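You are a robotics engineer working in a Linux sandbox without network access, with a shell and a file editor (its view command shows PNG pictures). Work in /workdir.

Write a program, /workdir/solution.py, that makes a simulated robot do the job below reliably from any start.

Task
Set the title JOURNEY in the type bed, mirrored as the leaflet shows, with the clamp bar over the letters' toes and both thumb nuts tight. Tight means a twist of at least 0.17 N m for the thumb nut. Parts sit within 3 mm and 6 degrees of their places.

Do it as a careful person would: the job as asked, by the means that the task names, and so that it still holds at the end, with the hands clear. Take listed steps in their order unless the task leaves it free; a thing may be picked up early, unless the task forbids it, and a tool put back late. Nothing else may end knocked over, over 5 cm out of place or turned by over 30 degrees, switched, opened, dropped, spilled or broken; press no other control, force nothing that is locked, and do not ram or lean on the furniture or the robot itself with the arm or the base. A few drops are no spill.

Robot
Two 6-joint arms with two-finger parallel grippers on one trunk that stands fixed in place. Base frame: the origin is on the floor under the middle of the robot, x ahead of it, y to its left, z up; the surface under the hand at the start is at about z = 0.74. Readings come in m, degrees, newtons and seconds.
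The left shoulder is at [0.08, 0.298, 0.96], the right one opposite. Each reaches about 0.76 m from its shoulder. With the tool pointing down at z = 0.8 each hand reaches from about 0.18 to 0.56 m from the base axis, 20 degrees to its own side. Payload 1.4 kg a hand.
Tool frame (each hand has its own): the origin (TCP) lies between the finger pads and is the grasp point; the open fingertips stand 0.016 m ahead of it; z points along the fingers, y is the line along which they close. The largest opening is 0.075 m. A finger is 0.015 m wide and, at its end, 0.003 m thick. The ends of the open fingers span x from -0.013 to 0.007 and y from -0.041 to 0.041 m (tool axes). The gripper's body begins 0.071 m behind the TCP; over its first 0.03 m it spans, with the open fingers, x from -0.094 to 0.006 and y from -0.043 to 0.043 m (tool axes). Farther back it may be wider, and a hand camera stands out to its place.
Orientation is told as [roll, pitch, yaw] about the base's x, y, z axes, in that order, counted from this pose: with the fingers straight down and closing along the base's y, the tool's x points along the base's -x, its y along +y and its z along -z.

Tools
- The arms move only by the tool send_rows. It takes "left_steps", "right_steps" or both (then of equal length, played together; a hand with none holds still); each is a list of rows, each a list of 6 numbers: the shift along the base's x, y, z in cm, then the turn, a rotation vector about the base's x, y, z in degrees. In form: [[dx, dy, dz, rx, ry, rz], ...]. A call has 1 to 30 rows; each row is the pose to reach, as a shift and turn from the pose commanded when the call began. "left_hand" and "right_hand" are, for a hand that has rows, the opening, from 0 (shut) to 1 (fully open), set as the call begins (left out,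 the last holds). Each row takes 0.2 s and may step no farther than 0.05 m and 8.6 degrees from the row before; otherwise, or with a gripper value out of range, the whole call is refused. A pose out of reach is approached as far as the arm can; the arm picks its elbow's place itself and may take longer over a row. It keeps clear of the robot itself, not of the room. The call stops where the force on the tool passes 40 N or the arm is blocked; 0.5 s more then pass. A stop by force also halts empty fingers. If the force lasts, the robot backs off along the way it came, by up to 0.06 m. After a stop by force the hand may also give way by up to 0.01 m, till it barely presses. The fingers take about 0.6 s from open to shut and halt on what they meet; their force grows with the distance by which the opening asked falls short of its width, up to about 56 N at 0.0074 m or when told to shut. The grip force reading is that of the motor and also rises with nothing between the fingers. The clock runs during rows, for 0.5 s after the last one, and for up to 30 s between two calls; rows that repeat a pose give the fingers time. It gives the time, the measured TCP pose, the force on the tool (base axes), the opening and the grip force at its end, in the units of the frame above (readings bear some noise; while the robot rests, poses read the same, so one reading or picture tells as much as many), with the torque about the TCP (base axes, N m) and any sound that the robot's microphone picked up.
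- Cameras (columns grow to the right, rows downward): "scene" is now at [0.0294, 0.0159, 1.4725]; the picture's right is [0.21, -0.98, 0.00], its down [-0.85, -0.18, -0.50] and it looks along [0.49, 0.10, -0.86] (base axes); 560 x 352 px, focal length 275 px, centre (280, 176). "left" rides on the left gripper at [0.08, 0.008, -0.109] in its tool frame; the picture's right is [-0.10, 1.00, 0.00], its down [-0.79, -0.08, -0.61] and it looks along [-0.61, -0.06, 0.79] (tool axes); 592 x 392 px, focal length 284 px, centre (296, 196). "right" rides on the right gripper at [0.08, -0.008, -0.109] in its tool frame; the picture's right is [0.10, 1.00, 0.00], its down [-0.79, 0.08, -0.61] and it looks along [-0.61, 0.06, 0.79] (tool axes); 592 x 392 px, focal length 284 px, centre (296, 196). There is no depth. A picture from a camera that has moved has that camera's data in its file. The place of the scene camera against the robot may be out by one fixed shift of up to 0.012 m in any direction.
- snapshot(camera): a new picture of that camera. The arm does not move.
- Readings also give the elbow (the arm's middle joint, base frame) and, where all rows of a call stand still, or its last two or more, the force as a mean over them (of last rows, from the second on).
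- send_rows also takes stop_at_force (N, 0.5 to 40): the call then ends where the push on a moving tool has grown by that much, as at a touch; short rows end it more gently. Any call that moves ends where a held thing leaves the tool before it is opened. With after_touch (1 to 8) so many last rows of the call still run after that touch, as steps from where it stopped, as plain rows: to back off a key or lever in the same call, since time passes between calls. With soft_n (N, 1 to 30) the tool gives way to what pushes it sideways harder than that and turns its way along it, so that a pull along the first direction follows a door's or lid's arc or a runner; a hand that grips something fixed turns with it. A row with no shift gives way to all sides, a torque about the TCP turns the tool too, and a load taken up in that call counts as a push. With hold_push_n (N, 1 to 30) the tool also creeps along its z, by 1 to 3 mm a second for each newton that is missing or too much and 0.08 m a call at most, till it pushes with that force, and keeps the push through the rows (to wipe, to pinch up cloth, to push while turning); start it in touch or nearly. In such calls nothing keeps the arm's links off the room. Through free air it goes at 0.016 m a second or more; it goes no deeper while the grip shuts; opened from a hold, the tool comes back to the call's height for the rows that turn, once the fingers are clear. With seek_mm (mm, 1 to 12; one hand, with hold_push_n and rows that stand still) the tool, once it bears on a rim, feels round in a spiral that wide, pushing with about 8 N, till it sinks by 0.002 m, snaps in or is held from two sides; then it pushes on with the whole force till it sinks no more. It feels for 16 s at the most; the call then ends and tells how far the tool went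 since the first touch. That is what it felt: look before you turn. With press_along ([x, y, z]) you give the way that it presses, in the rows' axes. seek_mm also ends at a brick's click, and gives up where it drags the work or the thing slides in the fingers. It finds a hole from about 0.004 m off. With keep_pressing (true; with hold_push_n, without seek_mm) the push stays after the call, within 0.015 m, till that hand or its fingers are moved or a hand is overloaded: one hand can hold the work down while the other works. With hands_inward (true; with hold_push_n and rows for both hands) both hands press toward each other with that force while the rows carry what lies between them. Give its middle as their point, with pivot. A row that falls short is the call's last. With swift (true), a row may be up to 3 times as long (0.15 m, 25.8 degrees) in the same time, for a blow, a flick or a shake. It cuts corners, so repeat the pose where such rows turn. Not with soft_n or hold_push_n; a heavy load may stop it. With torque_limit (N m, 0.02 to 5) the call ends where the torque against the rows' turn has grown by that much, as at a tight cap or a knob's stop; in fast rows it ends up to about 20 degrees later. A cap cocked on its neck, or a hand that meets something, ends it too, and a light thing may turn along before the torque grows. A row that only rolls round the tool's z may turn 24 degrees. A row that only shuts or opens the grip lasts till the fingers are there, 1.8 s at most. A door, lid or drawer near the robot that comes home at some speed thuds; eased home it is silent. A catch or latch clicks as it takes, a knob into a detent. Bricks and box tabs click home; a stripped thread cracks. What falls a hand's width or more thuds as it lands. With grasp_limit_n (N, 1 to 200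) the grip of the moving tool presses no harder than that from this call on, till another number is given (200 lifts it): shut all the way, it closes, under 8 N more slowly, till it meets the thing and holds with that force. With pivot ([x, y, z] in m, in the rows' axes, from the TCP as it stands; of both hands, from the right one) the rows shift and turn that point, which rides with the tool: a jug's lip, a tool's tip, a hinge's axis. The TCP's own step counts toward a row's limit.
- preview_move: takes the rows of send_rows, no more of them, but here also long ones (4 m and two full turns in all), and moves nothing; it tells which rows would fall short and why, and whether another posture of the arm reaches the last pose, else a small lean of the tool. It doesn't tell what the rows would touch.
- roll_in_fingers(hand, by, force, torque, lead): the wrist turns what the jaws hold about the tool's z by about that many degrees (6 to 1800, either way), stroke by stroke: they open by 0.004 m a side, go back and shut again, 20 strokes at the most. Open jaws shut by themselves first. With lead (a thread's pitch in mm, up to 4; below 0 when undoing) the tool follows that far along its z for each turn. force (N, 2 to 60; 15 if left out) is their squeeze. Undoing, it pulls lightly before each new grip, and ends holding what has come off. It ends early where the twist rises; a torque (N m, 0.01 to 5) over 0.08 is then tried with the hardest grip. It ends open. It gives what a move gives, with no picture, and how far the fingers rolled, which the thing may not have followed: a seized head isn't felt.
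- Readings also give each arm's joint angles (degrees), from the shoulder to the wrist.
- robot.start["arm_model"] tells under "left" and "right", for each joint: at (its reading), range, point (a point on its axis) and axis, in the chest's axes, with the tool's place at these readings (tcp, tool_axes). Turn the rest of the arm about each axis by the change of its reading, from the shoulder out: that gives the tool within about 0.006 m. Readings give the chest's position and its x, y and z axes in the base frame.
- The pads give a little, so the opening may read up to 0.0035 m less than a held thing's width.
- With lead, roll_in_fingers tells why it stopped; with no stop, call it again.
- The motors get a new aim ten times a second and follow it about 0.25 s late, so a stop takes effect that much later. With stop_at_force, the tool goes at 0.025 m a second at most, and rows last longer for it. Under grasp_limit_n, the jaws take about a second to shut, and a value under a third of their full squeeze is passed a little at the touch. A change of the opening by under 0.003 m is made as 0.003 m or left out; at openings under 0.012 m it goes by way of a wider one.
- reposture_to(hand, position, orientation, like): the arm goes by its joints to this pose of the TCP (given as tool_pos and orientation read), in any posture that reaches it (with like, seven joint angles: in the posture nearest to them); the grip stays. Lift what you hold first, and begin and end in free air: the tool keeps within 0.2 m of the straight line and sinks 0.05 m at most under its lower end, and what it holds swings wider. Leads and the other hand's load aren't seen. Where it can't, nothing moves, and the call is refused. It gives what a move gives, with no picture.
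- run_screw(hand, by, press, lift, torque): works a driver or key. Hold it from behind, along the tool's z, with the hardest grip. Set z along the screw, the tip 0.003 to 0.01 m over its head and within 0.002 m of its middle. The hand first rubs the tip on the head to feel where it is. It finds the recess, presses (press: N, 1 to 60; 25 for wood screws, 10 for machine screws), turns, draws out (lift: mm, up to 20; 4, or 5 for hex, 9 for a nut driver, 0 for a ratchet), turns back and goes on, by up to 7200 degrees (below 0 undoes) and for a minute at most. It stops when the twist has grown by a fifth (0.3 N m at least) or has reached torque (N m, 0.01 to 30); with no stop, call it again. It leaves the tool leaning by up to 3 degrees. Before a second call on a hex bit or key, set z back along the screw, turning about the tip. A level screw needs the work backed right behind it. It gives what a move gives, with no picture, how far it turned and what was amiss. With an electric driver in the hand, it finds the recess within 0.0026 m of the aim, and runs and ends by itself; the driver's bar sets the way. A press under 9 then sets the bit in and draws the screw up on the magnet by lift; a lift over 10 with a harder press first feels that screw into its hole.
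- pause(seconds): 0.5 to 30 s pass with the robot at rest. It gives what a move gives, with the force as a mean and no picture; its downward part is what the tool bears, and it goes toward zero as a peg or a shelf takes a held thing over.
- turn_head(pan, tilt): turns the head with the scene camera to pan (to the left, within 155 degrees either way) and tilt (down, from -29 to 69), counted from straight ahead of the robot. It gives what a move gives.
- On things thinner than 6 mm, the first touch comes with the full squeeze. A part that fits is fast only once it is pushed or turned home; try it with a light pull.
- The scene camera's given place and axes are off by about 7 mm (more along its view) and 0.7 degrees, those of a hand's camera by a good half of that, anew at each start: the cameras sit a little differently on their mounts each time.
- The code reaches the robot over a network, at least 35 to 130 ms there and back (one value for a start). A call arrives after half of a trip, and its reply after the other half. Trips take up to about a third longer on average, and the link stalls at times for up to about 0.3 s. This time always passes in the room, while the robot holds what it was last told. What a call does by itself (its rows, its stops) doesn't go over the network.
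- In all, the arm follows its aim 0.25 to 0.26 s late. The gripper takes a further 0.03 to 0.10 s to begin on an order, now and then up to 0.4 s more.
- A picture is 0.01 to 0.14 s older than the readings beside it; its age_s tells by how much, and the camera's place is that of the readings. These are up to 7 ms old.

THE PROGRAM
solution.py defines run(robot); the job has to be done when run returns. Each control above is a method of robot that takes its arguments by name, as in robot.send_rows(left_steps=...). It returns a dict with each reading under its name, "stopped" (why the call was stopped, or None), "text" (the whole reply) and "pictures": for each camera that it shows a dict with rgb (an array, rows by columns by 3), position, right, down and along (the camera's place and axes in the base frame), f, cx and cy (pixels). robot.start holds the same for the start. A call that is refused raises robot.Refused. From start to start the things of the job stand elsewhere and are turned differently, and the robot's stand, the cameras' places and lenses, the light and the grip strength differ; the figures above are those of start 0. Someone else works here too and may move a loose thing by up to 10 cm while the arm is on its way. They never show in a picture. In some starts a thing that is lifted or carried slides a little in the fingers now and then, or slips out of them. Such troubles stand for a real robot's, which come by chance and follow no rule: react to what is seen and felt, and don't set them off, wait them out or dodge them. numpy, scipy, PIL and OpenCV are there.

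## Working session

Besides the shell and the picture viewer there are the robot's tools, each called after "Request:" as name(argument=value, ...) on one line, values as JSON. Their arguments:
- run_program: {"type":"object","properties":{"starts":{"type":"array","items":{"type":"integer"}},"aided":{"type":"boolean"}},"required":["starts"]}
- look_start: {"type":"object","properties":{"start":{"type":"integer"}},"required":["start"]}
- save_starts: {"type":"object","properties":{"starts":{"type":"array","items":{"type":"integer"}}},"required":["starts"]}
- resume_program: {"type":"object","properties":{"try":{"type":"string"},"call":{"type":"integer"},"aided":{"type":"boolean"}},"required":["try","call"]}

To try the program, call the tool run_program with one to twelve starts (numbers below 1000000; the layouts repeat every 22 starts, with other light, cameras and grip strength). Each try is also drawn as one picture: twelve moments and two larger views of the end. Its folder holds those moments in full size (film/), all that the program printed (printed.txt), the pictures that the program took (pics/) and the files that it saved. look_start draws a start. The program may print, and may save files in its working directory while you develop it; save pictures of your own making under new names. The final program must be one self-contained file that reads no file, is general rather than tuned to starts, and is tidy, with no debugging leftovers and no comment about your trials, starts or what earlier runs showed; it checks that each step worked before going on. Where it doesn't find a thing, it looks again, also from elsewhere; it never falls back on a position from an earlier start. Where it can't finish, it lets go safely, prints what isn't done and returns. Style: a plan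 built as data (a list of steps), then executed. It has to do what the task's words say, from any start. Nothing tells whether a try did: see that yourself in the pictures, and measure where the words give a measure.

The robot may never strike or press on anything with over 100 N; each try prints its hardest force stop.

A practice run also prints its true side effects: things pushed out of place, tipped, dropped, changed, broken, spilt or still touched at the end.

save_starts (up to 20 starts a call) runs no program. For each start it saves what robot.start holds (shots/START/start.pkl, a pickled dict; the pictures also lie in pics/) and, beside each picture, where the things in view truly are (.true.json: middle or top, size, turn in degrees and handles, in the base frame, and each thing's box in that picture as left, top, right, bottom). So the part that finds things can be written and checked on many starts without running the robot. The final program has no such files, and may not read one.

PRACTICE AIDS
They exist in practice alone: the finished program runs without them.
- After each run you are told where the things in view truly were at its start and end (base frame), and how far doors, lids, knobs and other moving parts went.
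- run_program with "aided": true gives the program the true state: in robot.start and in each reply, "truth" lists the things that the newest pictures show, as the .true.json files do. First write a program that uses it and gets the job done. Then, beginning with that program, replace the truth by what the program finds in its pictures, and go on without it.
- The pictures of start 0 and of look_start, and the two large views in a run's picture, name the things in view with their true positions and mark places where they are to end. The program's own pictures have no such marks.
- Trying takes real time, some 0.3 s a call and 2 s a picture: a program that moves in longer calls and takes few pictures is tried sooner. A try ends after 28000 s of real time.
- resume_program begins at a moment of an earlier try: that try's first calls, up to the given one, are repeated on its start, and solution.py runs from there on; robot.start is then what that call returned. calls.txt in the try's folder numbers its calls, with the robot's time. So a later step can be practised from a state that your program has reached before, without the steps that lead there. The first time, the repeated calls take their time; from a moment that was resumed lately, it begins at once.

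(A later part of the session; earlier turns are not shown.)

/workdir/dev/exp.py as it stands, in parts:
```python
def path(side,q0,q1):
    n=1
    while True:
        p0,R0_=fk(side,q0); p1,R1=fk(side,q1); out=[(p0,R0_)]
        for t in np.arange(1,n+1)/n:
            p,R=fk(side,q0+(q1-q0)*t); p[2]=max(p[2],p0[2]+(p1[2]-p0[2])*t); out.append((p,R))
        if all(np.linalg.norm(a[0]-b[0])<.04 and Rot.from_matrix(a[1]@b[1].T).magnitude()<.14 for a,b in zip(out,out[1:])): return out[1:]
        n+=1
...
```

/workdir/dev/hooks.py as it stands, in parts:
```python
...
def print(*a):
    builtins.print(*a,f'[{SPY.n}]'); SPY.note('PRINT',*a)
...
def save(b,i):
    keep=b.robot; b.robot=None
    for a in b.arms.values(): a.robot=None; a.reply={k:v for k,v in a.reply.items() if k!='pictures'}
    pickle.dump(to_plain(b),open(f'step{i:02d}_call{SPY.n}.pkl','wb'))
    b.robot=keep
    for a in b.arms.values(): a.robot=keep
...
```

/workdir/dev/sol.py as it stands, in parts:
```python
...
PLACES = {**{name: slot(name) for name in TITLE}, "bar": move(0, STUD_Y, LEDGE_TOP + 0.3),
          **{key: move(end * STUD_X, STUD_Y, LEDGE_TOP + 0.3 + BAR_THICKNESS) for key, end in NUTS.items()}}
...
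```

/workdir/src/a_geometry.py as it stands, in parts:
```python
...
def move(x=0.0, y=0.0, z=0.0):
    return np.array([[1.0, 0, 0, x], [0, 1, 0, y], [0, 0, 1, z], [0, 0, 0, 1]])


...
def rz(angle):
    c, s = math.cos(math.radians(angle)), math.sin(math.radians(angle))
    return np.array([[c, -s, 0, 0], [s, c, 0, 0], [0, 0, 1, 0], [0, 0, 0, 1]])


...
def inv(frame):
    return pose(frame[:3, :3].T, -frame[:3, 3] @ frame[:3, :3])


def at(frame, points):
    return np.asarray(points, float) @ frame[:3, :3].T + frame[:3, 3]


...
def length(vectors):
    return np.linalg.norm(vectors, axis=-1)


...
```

View /workdir/runs/041_start156/film.png

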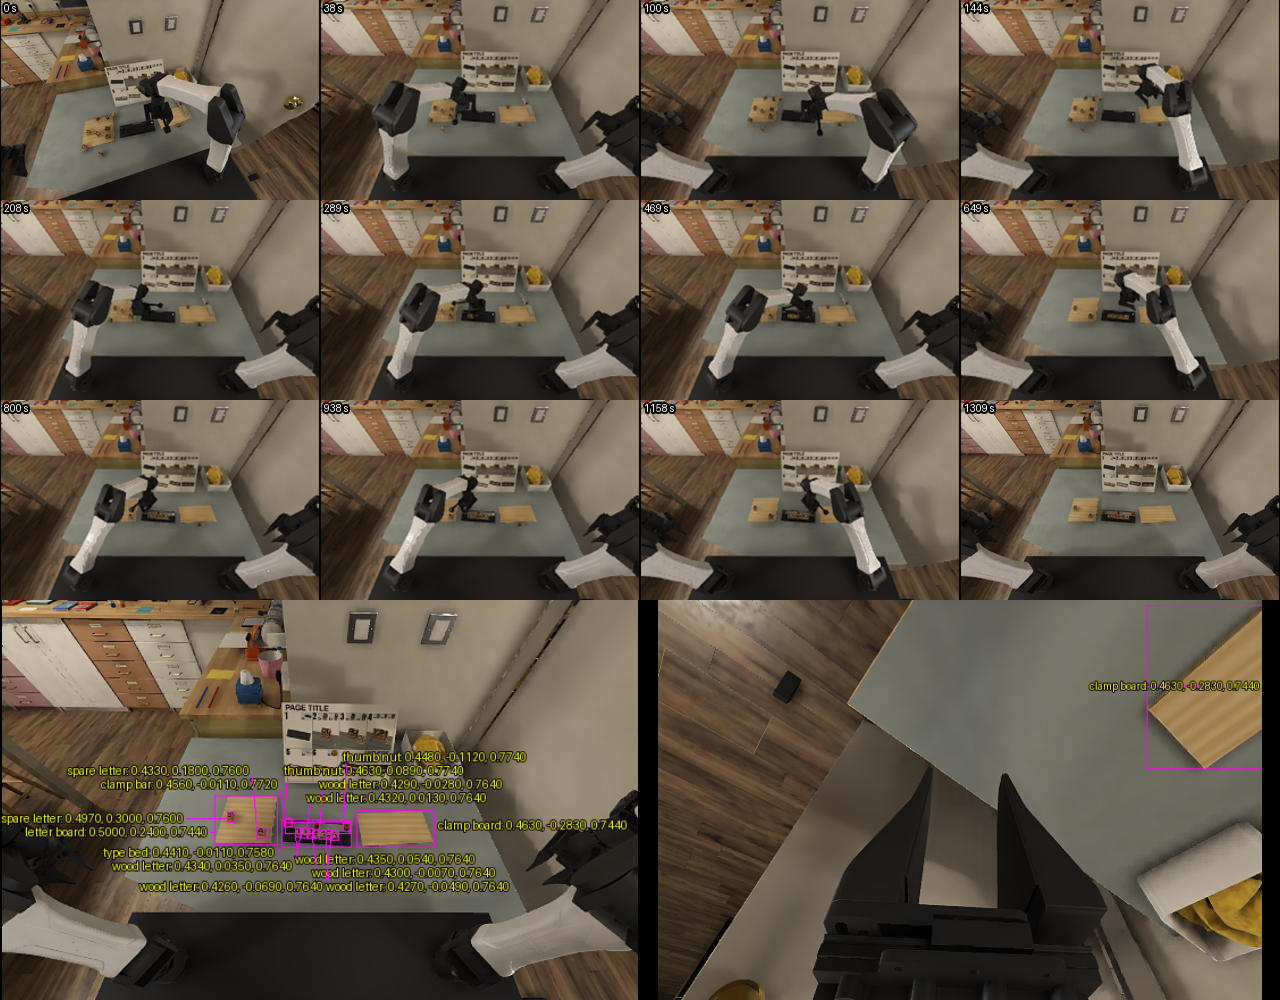

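```bash
cd /workdir && cat > /tmp/m.py <<'EOF'
import sys,glob; sys.path.insert(0,'/workdir/dev')
import numpy as np, sol
from PIL import Image, ImageDraw
# reported end truth, mm: bed(x,y,turn); 7 letters(x,y,turn); bar(x,y,turn); 2 nuts(x,y)
E={151:((350,-82,-154),[(298,-120,-154),(315,-112,-154),(334,-102,-154),(352,-93,-154),(371,-84,-154),(390,-74,-155),(409,-66,-155)],(343,-68,-154),[(435,-25),(253,-113)]),
152:((363,-59,-1),[(427,-49,-1),(408,-49,-1),(386,-48,-1),(366,-48,-1),(345,-47,-1),(324,-47,-1),(303,-47,-1)],(363,-74,179),[(463,-75),(261,-72)]),
153:((393,14,-58),[(436,-34,-58),(426,-18,-58),(415,0,-58),(404,17,-58),(393,35,-58),(382,53,-58),(371,70,-58)],(380,6,122),[(434,-79),(327,92)]),
154:((434,50,-65),[(471,-3,-65),(463,14,-65),(454,34,-65),(445,52,-65),(436,71,-65),(427,91,-65),(419,109,-65)],(420,45,-65),[(378,136),(464,-47)]),
155:((341,-67,170),[(276,-67,170),(295,-71,170),(316,-74,170),(336,-78,171),(357,-81,171),(378,-85,170),(398,-88,170)],(343,-52,-10),[(443,-70),(244,-36)]),
156:((441,-11,86),[(435,54,86),(434,35,86),(432,13,86),(430,-7,86),(429,-28,86),(427,-49,86),(426,-69,86)],(456,-11,86),[(463,89),(448,-112)]),
157:((357,-78,-178),[(293,-92,-178),(312,-91,-178),(334,-91,-178),(354,-90,-178),(375,-89,-178),(395,-88,-179),(416,-88,-179)],(357,-63,-178),[(457,-61),(255,-67)]),
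158:((378,62,-79),[(402,2,-79),(398,21,-79),(394,42,-79),(390,61,-79),(386,83,-79),(382,103,-79),(378,123,-79)],(364,61,101),[(345,159),(384,-39)]),
159:((372,-29,103),[(348,31,102),(351,12,102),(356,-9,102),(360,-28,102),(365,-49,102),(370,-69,103),(374,-90,103)],(387,-25,-77),[(408,-124),(364,73)]),
160:((396,27,-85),[(413,-35,-85),(411,-16,-85),(409,5,-85),(407,25,-85),(406,45,-85),(404,67,-85),(402,88,-85)],(381,27,-85),[(372,126),(390,-75)]),
161:((355,45,171),[(291,43,171),(309,41,171),(331,37,171),(351,34,171),(372,31,171),(392,28,171),(413,25,171)],(358,60,-9),[(457,44),(258,75)]),
162:((347,-63,28),[(398,-23,28),(381,-32,27),(362,-42,27),(344,-51,27),(326,-61,28),(307,-71,28),(289,-80,28)],(353,-76,28),[(443,-28),(264,-122)])}
for s,(b,L,bar,N) in E.items():
    f=sol.inv(sol.move(b[0],b[1])@sol.rz(b[2])); loc=lambda p: sol.at(f,(p[0],p[1],0))[:2]
    dl=np.array([loc(p)-(sol.PLACES[n][:2,3]-(0,sol.TOE/2)) for n,p in zip('JOURNEY',L)])
    db=loc(bar)-(0,sol.STUD_Y); dn=[np.abs(loc(p))-(sol.STUD_X,-sol.STUD_Y) for p in N]
    print(s,'letters max %.1f mm'%sol.length(dl).max(),'dx',dl[:,0].round(1),'turn',max(abs(p[2]-b[2]) for p in L),'bar %.1f'%sol.length(db),'nuts',sol.length(np.array(dn)).round(1))
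sheet=Image.new('RGB',(4*444,3*294))
for i,s in enumerate(E):
    p=sorted(glob.glob(f'/workdir/runs/041_start{s}/pics/*right*.png'))[-1]
    im=Image.open(p).convert('RGB').resize((444,294),Image.LANCZOS); ImageDraw.Draw(im).text((4,4),str(s),fill=(255,255,0)); sheet.paste(im,(i%4*444,i//4*294))
sheet.save('/tmp/ends.png')
EOF
OMP_NUM_THREADS=1 python3 /tmp/m.py
echo "--- twist readings (N m) of the last three steps per nut, run 040 with tracing (same twisting code)"
for d in runs/040_start*; do echo -n "$(basename $d): "; awk '/# twist/{a[n++]=$3} /# STEP/{if(n){printf "[%s %s %s] ",a[n-3],a[n-2],a[n-1]; n=0}} END{print ""}' $d/trace.txt; done
```

```text
151 letters max 1.6 mm dx [ 0.4  0.6  0.1  0.   0.  -1.5 -1. ] turn 1 bar 1.4 nuts [0.3 0.7]
152 letters max 1.2 mm dx [ 0.8  0.8 -0.2 -0.2 -0.2 -1.2 -1.2] turn 0 bar 0.8 nuts [1.  0.7]
153 letters max 0.9 mm dx [ 0.5  0.6  0.5  0.3  0.2 -0.9 -0.1] turn 0 bar 1.0 nuts [0.7 0.4]
154 letters max 2.1 mm dx [ 0.7  0.9 -0.  -0.2 -0.2 -2.1 -0.8] turn 0 bar 1.5 nuts [0.3 0.8]
155 letters max 1.6 mm dx [ 1.   0.6  0.4  0.  -0.2 -1.6 -0.8] turn 1 bar 1.1 nuts [0.6 0.7]
156 letters max 1.7 mm dx [ 1.4  1.4  0.3  0.2  0.2 -0.9  0.1] turn 0 bar 1.3 nuts [0.7 1.1]
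157 letters max 1.6 mm dx [1.4 1.4 0.4 0.4 0.4 0.4 0.4] turn 1 bar 0.9 nuts [1.1 0.4]
158 letters max 1.6 mm dx [ 0.5  0.1 -0.3  0.3 -1.1 -1.5 -0.9] turn 0 bar 1.7 nuts [0.4 1.3]
159 letters max 1.5 mm dx [ 0.9  0.7  0.1  0.7  0.1 -0.5 -0.9] turn 1 bar 1.4 nuts [0.8 0.9]
160 letters max 1.3 mm dx [ 0.2  0.1  0.  -0.   0.9 -1.2 -1.2] turn 0 bar 1.5 nuts [1.2 0.6]
161 letters max 1.5 mm dx [-0.1  0.8 -0.5 -0.8 -1.  -1.2 -1.4] turn 0 bar 1.2 nuts [0.8 0.8]
162 letters max 1.2 mm dx [ 0.8  0.6  0.1 -0.   0.4 -1.1 -0.2] turn 1 bar 0.8 nuts [0.1 1.2]
--- twist readings (N m) of the last three steps per nut, run 040 with tracing (same twisting code)
040_start131: [0.3 0.34 0.38] [0.33 0.34 0.43] 
040_start139: [0.31 0.35 0.41] [0.28 0.33 0.38] 
040_start141: [0.32 0.42 0.42] [0.31 0.32 0.39] 
040_start142: [0.34 0.38 0.45] [0.29 0.33 0.37] 
040_start143: [0.31 0.37 0.37] [0.29 0.35 0.34] 
040_start144: [0.33 0.35 0.43] [0.3 0.37 0.4] 
040_start145: [0.29 0.34 0.33] [0.33 0.35 0.38] 
040_start146: [-0.01 -0.05 -0.14] [0.25 0.36 0.35] 
040_start147: [0.28 0.37 0.4] [0.32 0.35 0.37] 
040_start148: [0.32 0.4 0.41] [0.34 0.41 0.39] 
040_start149: [0.17 0.31 0.35] [0.32 0.41 0.4] 
040_start150: [0.01 -0.01 0.08] [0.31 0.41 0.43] 
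```

View /tmp/ends.png

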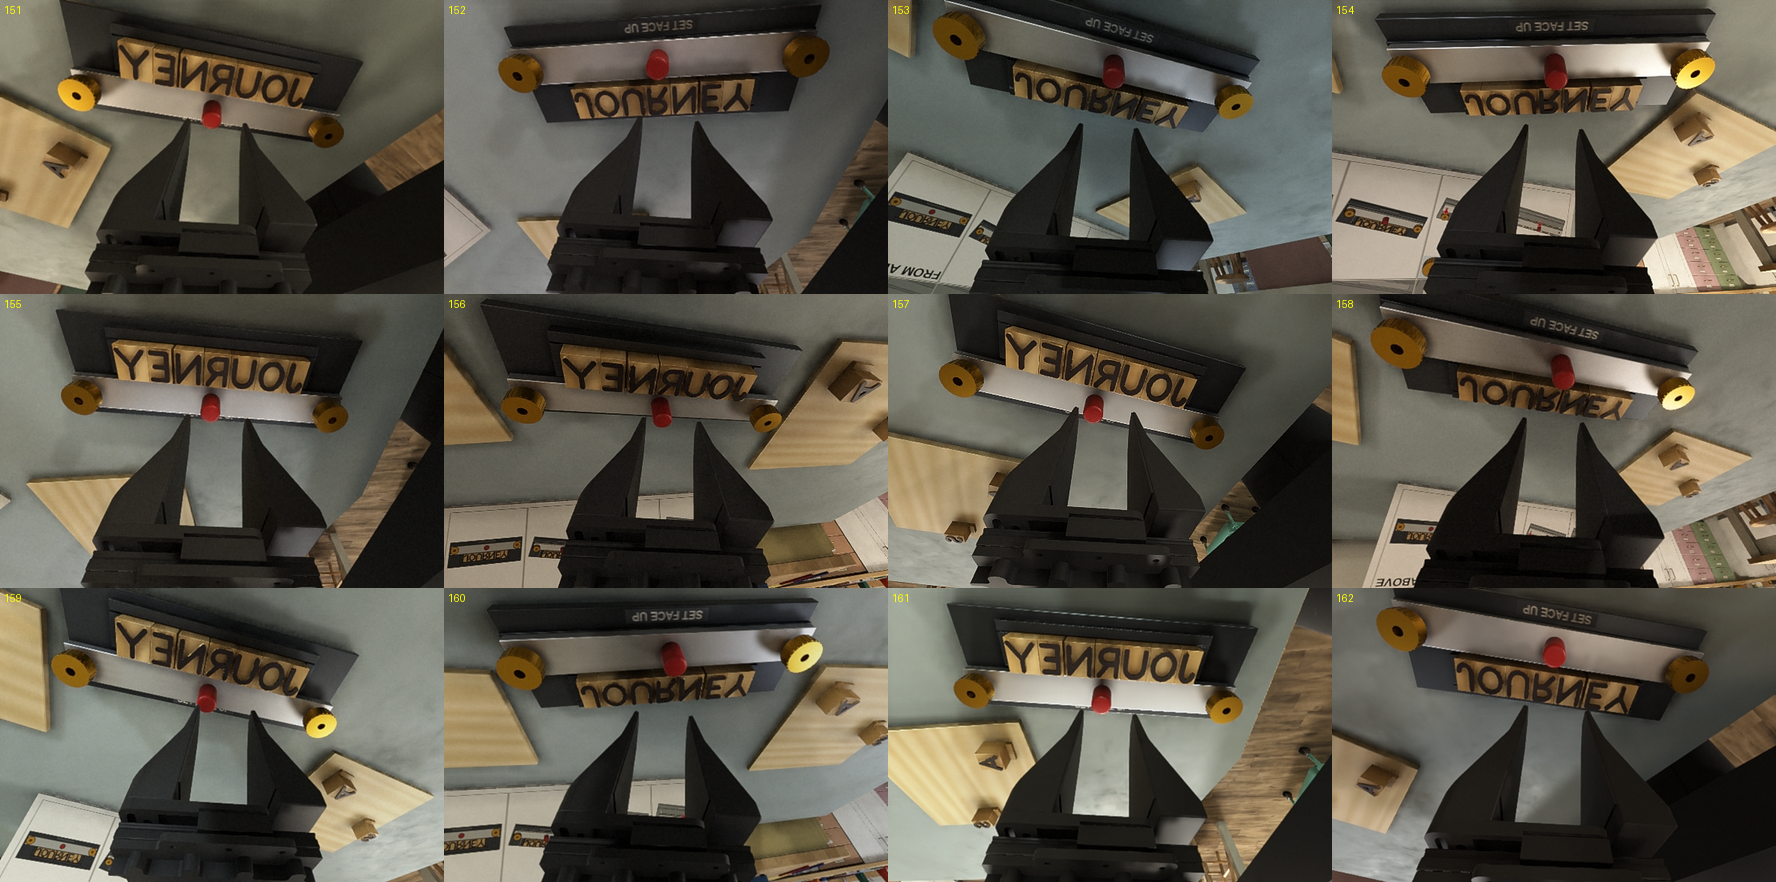

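```bash
cd /workdir && for s in 146 150 149; do echo "=== $s"; awk '/# STEP .*tighten the first/{p=1} /# STEP .*put on the second/{p=0} p' runs/040_start$s/trace.txt | awk '/# twist/&&!f{f=NR} {l[NR]=$0} END{for(i=f-7;i<=NR;i++)print l[i]}' | cut -c1-190; done
```

```text
=== 146
600 send_rows 15r[-0.03, 0.05, -0.13, -3.02, -0.26, -104.95] torque_limit=0.12 [0.3457, 0.0178, 0.7896] [-0.1, -1.3, 0.2] 0.0226 
601 send_rows 15r[0.02, 0.09, -0.23, -3.22, 0.06, -112.45] torque_limit=0.12 [0.3462, 0.0181, 0.7894] [0.5, -0.4, -0.1] 0.0226 stopped in row 4 (left hand): the torque grew by the amount ask
602 send_rows 3r[0.0, 0.0, -0.0, 0.0, 0.0, -0.0] left_hand=0.48 [0.3455, 0.0186, 0.789] [-0.7, 0.4, 0.4] 0.0359 
603 send_rows 6r[-0.17, -0.02, 0.05, 1.37, 0.35, 32.17] [0.3423, 0.0186, 0.7879] [0.9, -0.9, -0.8] 0.0359 
604 send_rows 2r[0.15, -0.05, 0.14, -0.21, -0.19, -0.36] [0.344, 0.0176, 0.7906] [0.0, -0.4, -0.3] 0.0359 
   # reach miss [-0.0, -0.0, 0.4, -0.5, -0.3, 0.7] lag [-0.2, -0.2, -0.8, 2.0, -0.2, 0.8]
605 send_rows 3r[0.0, -0.0, -0.0, -0.07, -0.01, -2.5] [0.345, 0.0177, 0.7916] [0.6, -0.1, 0.4] 0.0359 
   # twist -0.0 lag [-0.3, 0.0, -0.9] gap 35.9
606 send_rows 3r[-0.0, -0.0, -0.0, -0.07, -0.01, -2.5] [0.3446, 0.0177, 0.7917] [0.0, 0.2, -0.3] 0.0359 
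   # twist -0.0 lag [-0.3, 0.1, -1.2] gap 35.9
607 send_rows 3r[0.0, 0.0, 0.0, 0.0, 0.0, 0.0] grasp_limit_n=200 left_hand=0.0 [0.345, 0.0183, 0.7918] [-0.4, 0.8, -0.5] 0.0238 
608 send_rows 3r[-0.0, 0.0, 0.0, -0.07, -0.01, -2.5] [0.3451, 0.0183, 0.7918] [0.3, -0.2, 0.0] 0.0238 
   # twist 0.13 lag [-0.3, 0.1, -2.4] gap 23.8
609 send_rows 3r[0.0, 0.0, -0.0, -0.07, -0.01, -2.5] [0.345, 0.0182, 0.7915] [-0.9, -0.2, 0.9] 0.0238 
   # twist 0.18 lag [-0.3, 0.1, -2.9] gap 23.8
610 send_rows 3r[0.0, 0.0, -0.0, -0.07, -0.01, -2.5] [0.345, 0.0185, 0.7916] [-0.9, 0.2, -0.2] 0.0238 
   # twist 0.21 lag [-0.2, -0.0, -3.1] gap 23.8
611 send_rows 3r[0.0, 0.0, -0.0, -0.07, -0.01, -2.5] [0.3452, 0.0184, 0.7917] [-1.4, 0.5, -0.8] 0.0238 
   # twist 0.27 lag [-0.4, -0.2, -3.3] gap 23.8
612 send_rows 3r[0.0, -0.0, 0.0, -0.07, -0.01, -2.5] [0.3452, 0.0185, 0.7917] [-0.7, 0.8, 0.7] 0.0238 
   # twist 0.31 lag [-0.1, -0.2, -4.0] gap 23.8
613 send_rows 3r[-0.0, 0.0, -0.0, -0.07, -0.01, -2.5] [0.3453, 0.0184, 0.7916] [-0.2, -0.1, 0.3] 0.0238 
   # twist 0.35 lag [-0.1, -0.3, -4.1] gap 23.8
614 send_rows 3r[-0.0, 0.0, 0.0, -0.07, -0.01, -2.5] [0.3454, 0.0184, 0.7916] [0.6, -0.6, 0.6] 0.0238 
   # twist 0.31 lag [-0.2, -0.2, -3.6] gap 23.8
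615 send_rows 3r[0.0, -0.0, 0.0, -0.07, -0.01, -2.5] [0.3453, 0.0184, 0.7916] [0.6, 0.6, 0.4] 0.0238 
   # twist 0.3 lag [-0.3, -0.2, -3.5] gap 23.8
616 send_rows 3r[0.0, -0.0, 0.0, -0.07, -0.01, -2.5] [0.3454, 0.0185, 0.7916] [-0.4, 0.2, -0.1] 0.0238 
   # twist 0.18 lag [-0.3, -0.3, -3.1] gap 23.8
617 send_rows 3r[-0.0, -0.0, -0.0, -0.07, -0.01, -2.5] [0.3453, 0.0187, 0.7915] [0.5, -0.3, 0.2] 0.0238 
   # twist 0.17 lag [-0.1, -0.3, -2.5] gap 23.8
618 send_rows 3r[0.0, 0.0, 0.0, -0.07, -0.01, -2.5] [0.3456, 0.0188, 0.7913] [-0.5, 0.8, -0.3] 0.0234 
   # twist 0.12 lag [0.1, -0.4, -2.0] gap 23.4
619 send_rows 3r[-0.0, -0.0, -0.0, -0.07, -0.01, -2.5] [0.3459, 0.0184, 0.7913] [-0.9, 0.7, -0.3] 0.023 
   # twist -0.01 lag [0.2, -0.4, -1.5] gap 23.0
620 send_rows 3r[0.0, 0.0, 0.0, -0.07, -0.01, -2.5] [0.3462, 0.0178, 0.7911] [-0.6, 0.3, 0.5] 0.0226 
   # twist -0.05 lag [0.1, -0.3, -0.9] gap 22.6
621 send_rows 3r[0.0, 0.0, 0.0, -0.07, -0.01, -2.5] [0.3464, 0.0175, 0.791] [-1.3, 0.9, -0.2] 0.0222 
   # twist -0.14 lag [0.4, -0.3, -0.4] gap 22.2
622 send_rows 1r[0.04, 0.01, -0.04, -0.36, 0.27, 0.38] [0.3467, 0.0183, 0.7911] [-2.1, 2.4, 0.5] 0.0222 
623 send_rows 3r[0.0, 0.0, 0.0, 0.0, 0.0, 0.0] left_hand=0.48 [0.3467, 0.0177, 0.7911] [-0.8, 0.8, -0.7] 0.0363 
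624 send_rows 5r[0.03, 0.09, 4.51, 0.04, 0.13, 0.2] [0.3457, 0.0187, 0.8318] [0.1, 0.8, -0.1] 0.0363 
625 snapshot camera=left 
   # bed True 0.79 [321.6, -82.7, 739.1] 84.67 0.08 ([0.322, -0.083, 0.758], 85.0) 
   # part first nut [-0.2, -0.6, -0.0, 0.2, -0.2, 1.2] 0.89
=== 150
654 send_rows 15r[-0.28, -0.09, -0.17, 1.22, 0.62, -104.99] torque_limit=0.12 [0.3479, 0.0242, 0.7858] [-0.5, 1.1, 1.2] 0.0228 
655 send_rows 15r[0.02, 0.22, 0.07, 1.36, 0.51, -112.49] torque_limit=0.12 [0.3485, 0.0258, 0.7864] [-0.1, 0.3, 0.2] 0.0228 stopped in row 10 (left hand): the torque grew by the amount asked
656 send_rows 3r[-0.0, 0.0, -0.0, 0.0, 0.0, 0.0] left_hand=0.48 [0.349, 0.0253, 0.7869] [-0.8, 0.9, -0.4] 0.0356 
657 send_rows 11r[0.04, -0.21, 0.15, -0.85, -0.1, 73.89] [0.3473, 0.0231, 0.7861] [0.4, -0.6, -0.1] 0.0356 
658 send_rows 2r[0.11, 0.04, 0.13, -0.1, -0.2, -0.14] [0.3484, 0.024, 0.7873] [2.9, -2.0, -0.4] 0.0356 
   # reach miss [0.1, 0.3, 0.3, -0.5, 0.3, -0.6] lag [-0.3, -0.5, -0.4, 1.7, 0.1, 1.9]
659 send_rows 3r[0.0, -0.0, 0.0, 0.04, 0.01, -2.5] [0.3485, 0.0241, 0.7873] [1.1, -1.3, 0.0] 0.0356 
   # twist 0.01 lag [-0.3, -0.3, -0.5] gap 35.6
660 send_rows 3r[-0.0, 0.0, 0.0, 0.04, 0.01, -2.5] [0.3489, 0.0246, 0.7872] [-0.4, 0.2, -0.9] 0.0356 
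   # twist 0.04 lag [-0.2, -0.0, -0.7] gap 35.6
661 send_rows 3r[0.0, -0.0, -0.0, -0.0, -0.0, 0.0] grasp_limit_n=200 left_hand=0.0 [0.3484, 0.0242, 0.7877] [-0.1, 1.8, 0.6] 0.0238 
662 send_rows 3r[-0.0, -0.0, 0.0, 0.04, 0.01, -2.5] [0.3487, 0.0238, 0.7876] [1.0, -0.5, -0.5] 0.0238 
   # twist 0.13 lag [-0.1, -0.3, -2.0] gap 23.8
663 send_rows 3r[0.0, -0.0, 0.0, 0.04, 0.01, -2.5] [0.3486, 0.0239, 0.7876] [-0.7, 0.5, -0.6] 0.0238 
   # twist 0.19 lag [-0.1, -0.3, -2.2] gap 23.8
664 send_rows 3r[0.0, -0.0, 0.0, 0.04, 0.01, -2.5] [0.3486, 0.024, 0.7877] [-1.6, -0.6, -0.5] 0.0238 
   # twist 0.22 lag [-0.2, -0.5, -2.6] gap 23.8
665 send_rows 3r[0.0, -0.0, -0.0, 0.04, 0.01, -2.5] [0.3486, 0.024, 0.7877] [-0.9, 0.3, 1.3] 0.0238 
   # twist 0.24 lag [-0.2, -0.5, -2.8] gap 23.8
666 send_rows 3r[-0.0, 0.0, 0.0, 0.04, 0.01, -2.5] [0.3487, 0.024, 0.7877] [-1.8, 0.6, 0.2] 0.0238 
   # twist 0.3 lag [-0.2, -0.5, -3.2] gap 23.8
667 send_rows 3r[-0.0, -0.0, 0.0, 0.04, 0.01, -2.5] [0.3485, 0.0241, 0.7878] [-1.3, 0.3, -0.3] 0.0238 
   # twist 0.34 lag [-0.2, -0.5, -3.0] gap 23.8
668 send_rows 3r[0.0, -0.0, -0.0, 0.04, 0.01, -2.5] [0.3485, 0.0242, 0.7879] [-1.2, 0.2, -0.2] 0.0238 
   # twist 0.25 lag [-0.2, -0.5, -2.9] gap 23.8
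669 send_rows 3r[0.0, -0.0, 0.0, 0.04, 0.01, -2.5] [0.3485, 0.0242, 0.7879] [-1.4, 0.7, 0.4] 0.0238 
   # twist 0.24 lag [-0.1, -0.4, -2.5] gap 23.8
670 send_rows 3r[0.0, 0.0, -0.0, 0.04, 0.01, -2.5] [0.3487, 0.024, 0.7879] [-0.3, -0.6, 0.1] 0.0238 
   # twist 0.21 lag [-0.1, -0.3, -2.2] gap 23.8
671 send_rows 3r[0.0, 0.0, 0.0, 0.04, 0.01, -2.5] [0.349, 0.0238, 0.788] [-0.2, 0.3, -0.6] 0.0234 
   # twist 0.17 lag [-0.2, -0.2, -1.9] gap 23.4
672 send_rows 3r[0.0, -0.0, 0.0, 0.04, 0.01, -2.5] [0.3491, 0.0234, 0.7884] [-0.2, -0.8, 0.3] 0.0231 
   # twist 0.04 lag [-0.2, -0.2, -1.5] gap 23.1
673 send_rows 3r[-0.0, 0.0, 0.0, 0.04, 0.01, -2.5] [0.3494, 0.0232, 0.7884] [-0.8, 0.8, 0.4] 0.0228 
   # twist 0.01 lag [-0.3, -0.3, -1.1] gap 22.8
674 send_rows 3r[-0.0, 0.0, -0.0, 0.04, 0.01, -2.5] [0.3498, 0.0228, 0.7883] [0.2, -1.4, -1.3] 0.0224 
   # twist -0.01 lag [-0.2, -0.1, -1.0] gap 22.4
675 send_rows 3r[0.0, 0.0, -0.0, 0.04, 0.01, -2.5] [0.3499, 0.0227, 0.7882] [-0.1, 0.3, -0.7] 0.0221 
   # twist 0.08 lag [-0.0, -0.2, -1.5] gap 22.1
676 send_rows 1r[-0.02, -0.14, -0.1, 0.01, 0.24, 1.54] [0.3497, 0.0228, 0.7882] [-1.3, 1.8, 0.6] 0.0221 
677 send_rows 3r[0.0, -0.0, 0.0, 0.0, 0.0, -0.0] left_hand=0.48 [0.3502, 0.0223, 0.7892] [0.4, -0.1, -0.4] 0.036 
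678 send_rows 5r[0.02, -0.03, 4.61, 0.17, 0.1, 0.3] [0.3494, 0.0224, 0.8317] [0.1, -0.5, 0.7] 0.036 
679 snapshot camera=left 
   # bed True 0.8 [325.3, -72.5, 739.1] 84.09 0.1 ([0.326, -0.073, 0.758], 84.0) 
   # part first nut [0.6, -0.7, 0.0, -0.1, -0.2, 0.9] 0.81
=== 149
554 send_rows 8r[0.22, -0.07, 0.02, -1.22, 2.77, -52.4] torque_limit=0.12 [0.2523, 0.104, 0.7889] [0.8, 1.2, -1.6] 0.0224 stopped in row 6 (left hand): the torque grew by the amount asked; t
555 send_rows 3r[-0.0, 0.0, 0.0, 0.0, 0.0, 0.0] left_hand=0.48 [0.2525, 0.104, 0.7889] [-0.5, 0.3, -0.6] 0.0365 
556 send_rows 11r[-0.42, 0.3, -0.2, 2.86, -3.78, 72.09] [0.2473, 0.1075, 0.7863] [0.3, -1.7, 0.2] 0.0365 
557 send_rows 2r[0.06, -0.03, 0.04, -0.27, -0.1, -0.4] [0.2469, 0.1079, 0.7871] [-1.9, 0.6, 0.2] 0.0365 
558 send_rows 2r[0.09, -0.06, -0.01, -0.14, -0.02, -0.34] [0.2487, 0.1068, 0.7876] [-1.3, 0.4, -0.1] 0.0365 
   # reach miss [-0.2, -0.1, 0.1, 0.6, -0.2, 0.7] lag [-0.2, -0.0, -0.8, 0.9, -0.7, -0.4]
559 send_rows 3r[-0.0, 0.0, 0.0, -0.08, 0.12, -2.5] [0.2496, 0.1066, 0.7884] [-0.3, 0.6, 0.1] 0.0365 
   # twist -0.01 lag [-0.1, 0.2, -1.1] gap 36.5
560 send_rows 3r[0.0, -0.0, -0.0, -0.08, 0.12, -2.5] [0.2495, 0.1067, 0.7877] [1.1, 0.0, -0.1] 0.0365 
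   # twist 0.01 lag [-0.2, -0.0, -1.0] gap 36.5
561 send_rows 3r[0.0, -0.0, -0.0, -0.0, -0.0, -0.0] grasp_limit_n=200 left_hand=0.0 [0.2495, 0.1063, 0.7877] [-0.2, 0.9, 0.1] 0.0237 
562 send_rows 3r[-0.0, 0.0, 0.0, -0.08, 0.12, -2.5] [0.2494, 0.1063, 0.7878] [-1.2, 1.1, -0.9] 0.0237 
   # twist 0.19 lag [-0.2, -0.0, -2.6] gap 23.7
563 send_rows 3r[-0.0, -0.0, 0.0, -0.08, 0.12, -2.5] [0.2494, 0.1063, 0.7879] [-1.0, 0.8, -0.4] 0.0237 
   # twist 0.16 lag [-0.3, 0.1, -3.3] gap 23.7
564 send_rows 3r[-0.0, 0.0, 0.0, -0.08, 0.12, -2.5] [0.2496, 0.1062, 0.7879] [0.2, -0.6, -0.1] 0.0237 
   # twist 0.27 lag [-0.2, 0.3, -3.6] gap 23.7
565 send_rows 3r[0.0, 0.0, 0.0, -0.08, 0.12, -2.5] [0.2497, 0.1061, 0.7881] [-0.1, -0.4, 0.7] 0.0237 
   # twist 0.24 lag [-0.3, -0.0, -3.4] gap 23.7
566 send_rows 3r[-0.0, 0.0, 0.0, -0.08, 0.12, -2.5] [0.2493, 0.1061, 0.7882] [0.3, 0.2, 0.8] 0.0237 
   # twist 0.19 lag [-0.2, 0.1, -2.9] gap 23.7
567 send_rows 3r[0.0, 0.0, -0.0, -0.08, 0.12, -2.5] [0.2489, 0.1062, 0.7882] [-0.8, -1.3, 0.4] 0.0237 
   # twist 0.15 lag [-0.1, 0.2, -2.4] gap 23.7
568 send_rows 3r[0.0, 0.0, 0.0, -0.08, 0.12, -2.5] [0.2492, 0.106, 0.7884] [-0.2, 1.0, 0.8] 0.0234 
   # twist 0.08 lag [-0.3, 0.0, -1.9] gap 23.4
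569 send_rows 3r[-0.0, 0.0, -0.0, -0.08, 0.12, -2.5] [0.2493, 0.1062, 0.7884] [-0.1, 0.4, 0.1] 0.023 
   # twist -0.03 lag [-0.1, -0.0, -1.6] gap 23.0
570 send_rows 3r[0.0, -0.0, 0.0, -0.08, 0.12, -2.5] [0.2497, 0.1062, 0.7883] [-0.3, 0.8, 0.8] 0.0227 
   # twist -0.02 lag [0.1, 0.2, -1.4] gap 22.7
571 send_rows 3r[0.0, -0.0, 0.0, -0.08, 0.12, -2.5] [0.2503, 0.1057, 0.7887] [-0.8, 1.3, 0.6] 0.0224 
   # twist -0.03 lag [-0.1, 0.4, -0.7] gap 22.4
572 send_rows 3r[-0.0, -0.0, -0.0, -0.08, 0.12, -2.5] [0.2508, 0.1055, 0.7886] [-0.2, -0.3, 1.7] 0.0221 
   # twist 0.04 lag [0.1, 0.5, -1.4] gap 22.1
573 send_rows 3r[0.0, 0.0, 0.0, -0.08, 0.12, -2.5] [0.2507, 0.1053, 0.7887] [0.5, -0.3, 2.2] 0.0221 
   # twist 0.17 lag [-0.2, 0.3, -2.7] gap 22.1
574 send_rows 3r[-0.0, -0.0, 0.0, -0.08, 0.12, -2.5] [0.2508, 0.1054, 0.7887] [0.0, -0.4, 1.3] 0.0221 
   # twist 0.31 lag [-0.1, 0.4, -3.7] gap 22.1
575 send_rows 3r[-0.0, 0.0, -0.0, -0.08, 0.12, -2.5] [0.2508, 0.1053, 0.7888] [-1.2, -1.3, 0.9] 0.0221 
   # twist 0.35 lag [-0.1, 0.4, -3.9] gap 22.1
576 send_rows 1r[0.12, -0.08, 0.16, 0.09, -0.35, 3.93] [0.2511, 0.1055, 0.7888] [0.8, -0.1, 0.2] 0.0221 
577 send_rows 3r[0.0, 0.0, 0.0, -0.0, 0.0, -0.0] left_hand=0.48 [0.2508, 0.1055, 0.7886] [0.3, 0.3, 0.1] 0.0358 
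578 send_rows 5r[-0.01, 0.08, 4.51, 0.08, -0.05, 0.6] [0.2497, 0.1069, 0.8323] [0.7, -0.4, -1.1] 0.0358 
579 snapshot camera=left 
   # bed True 0.81 [342.7, 79.4, 739.9] 175.81 0.09 ([0.344, 0.078, 0.758], 176.0) 
   # part first nut [0.3, 0.9, -0.0, 0.3, -0.7, 1.7] 0.83
```

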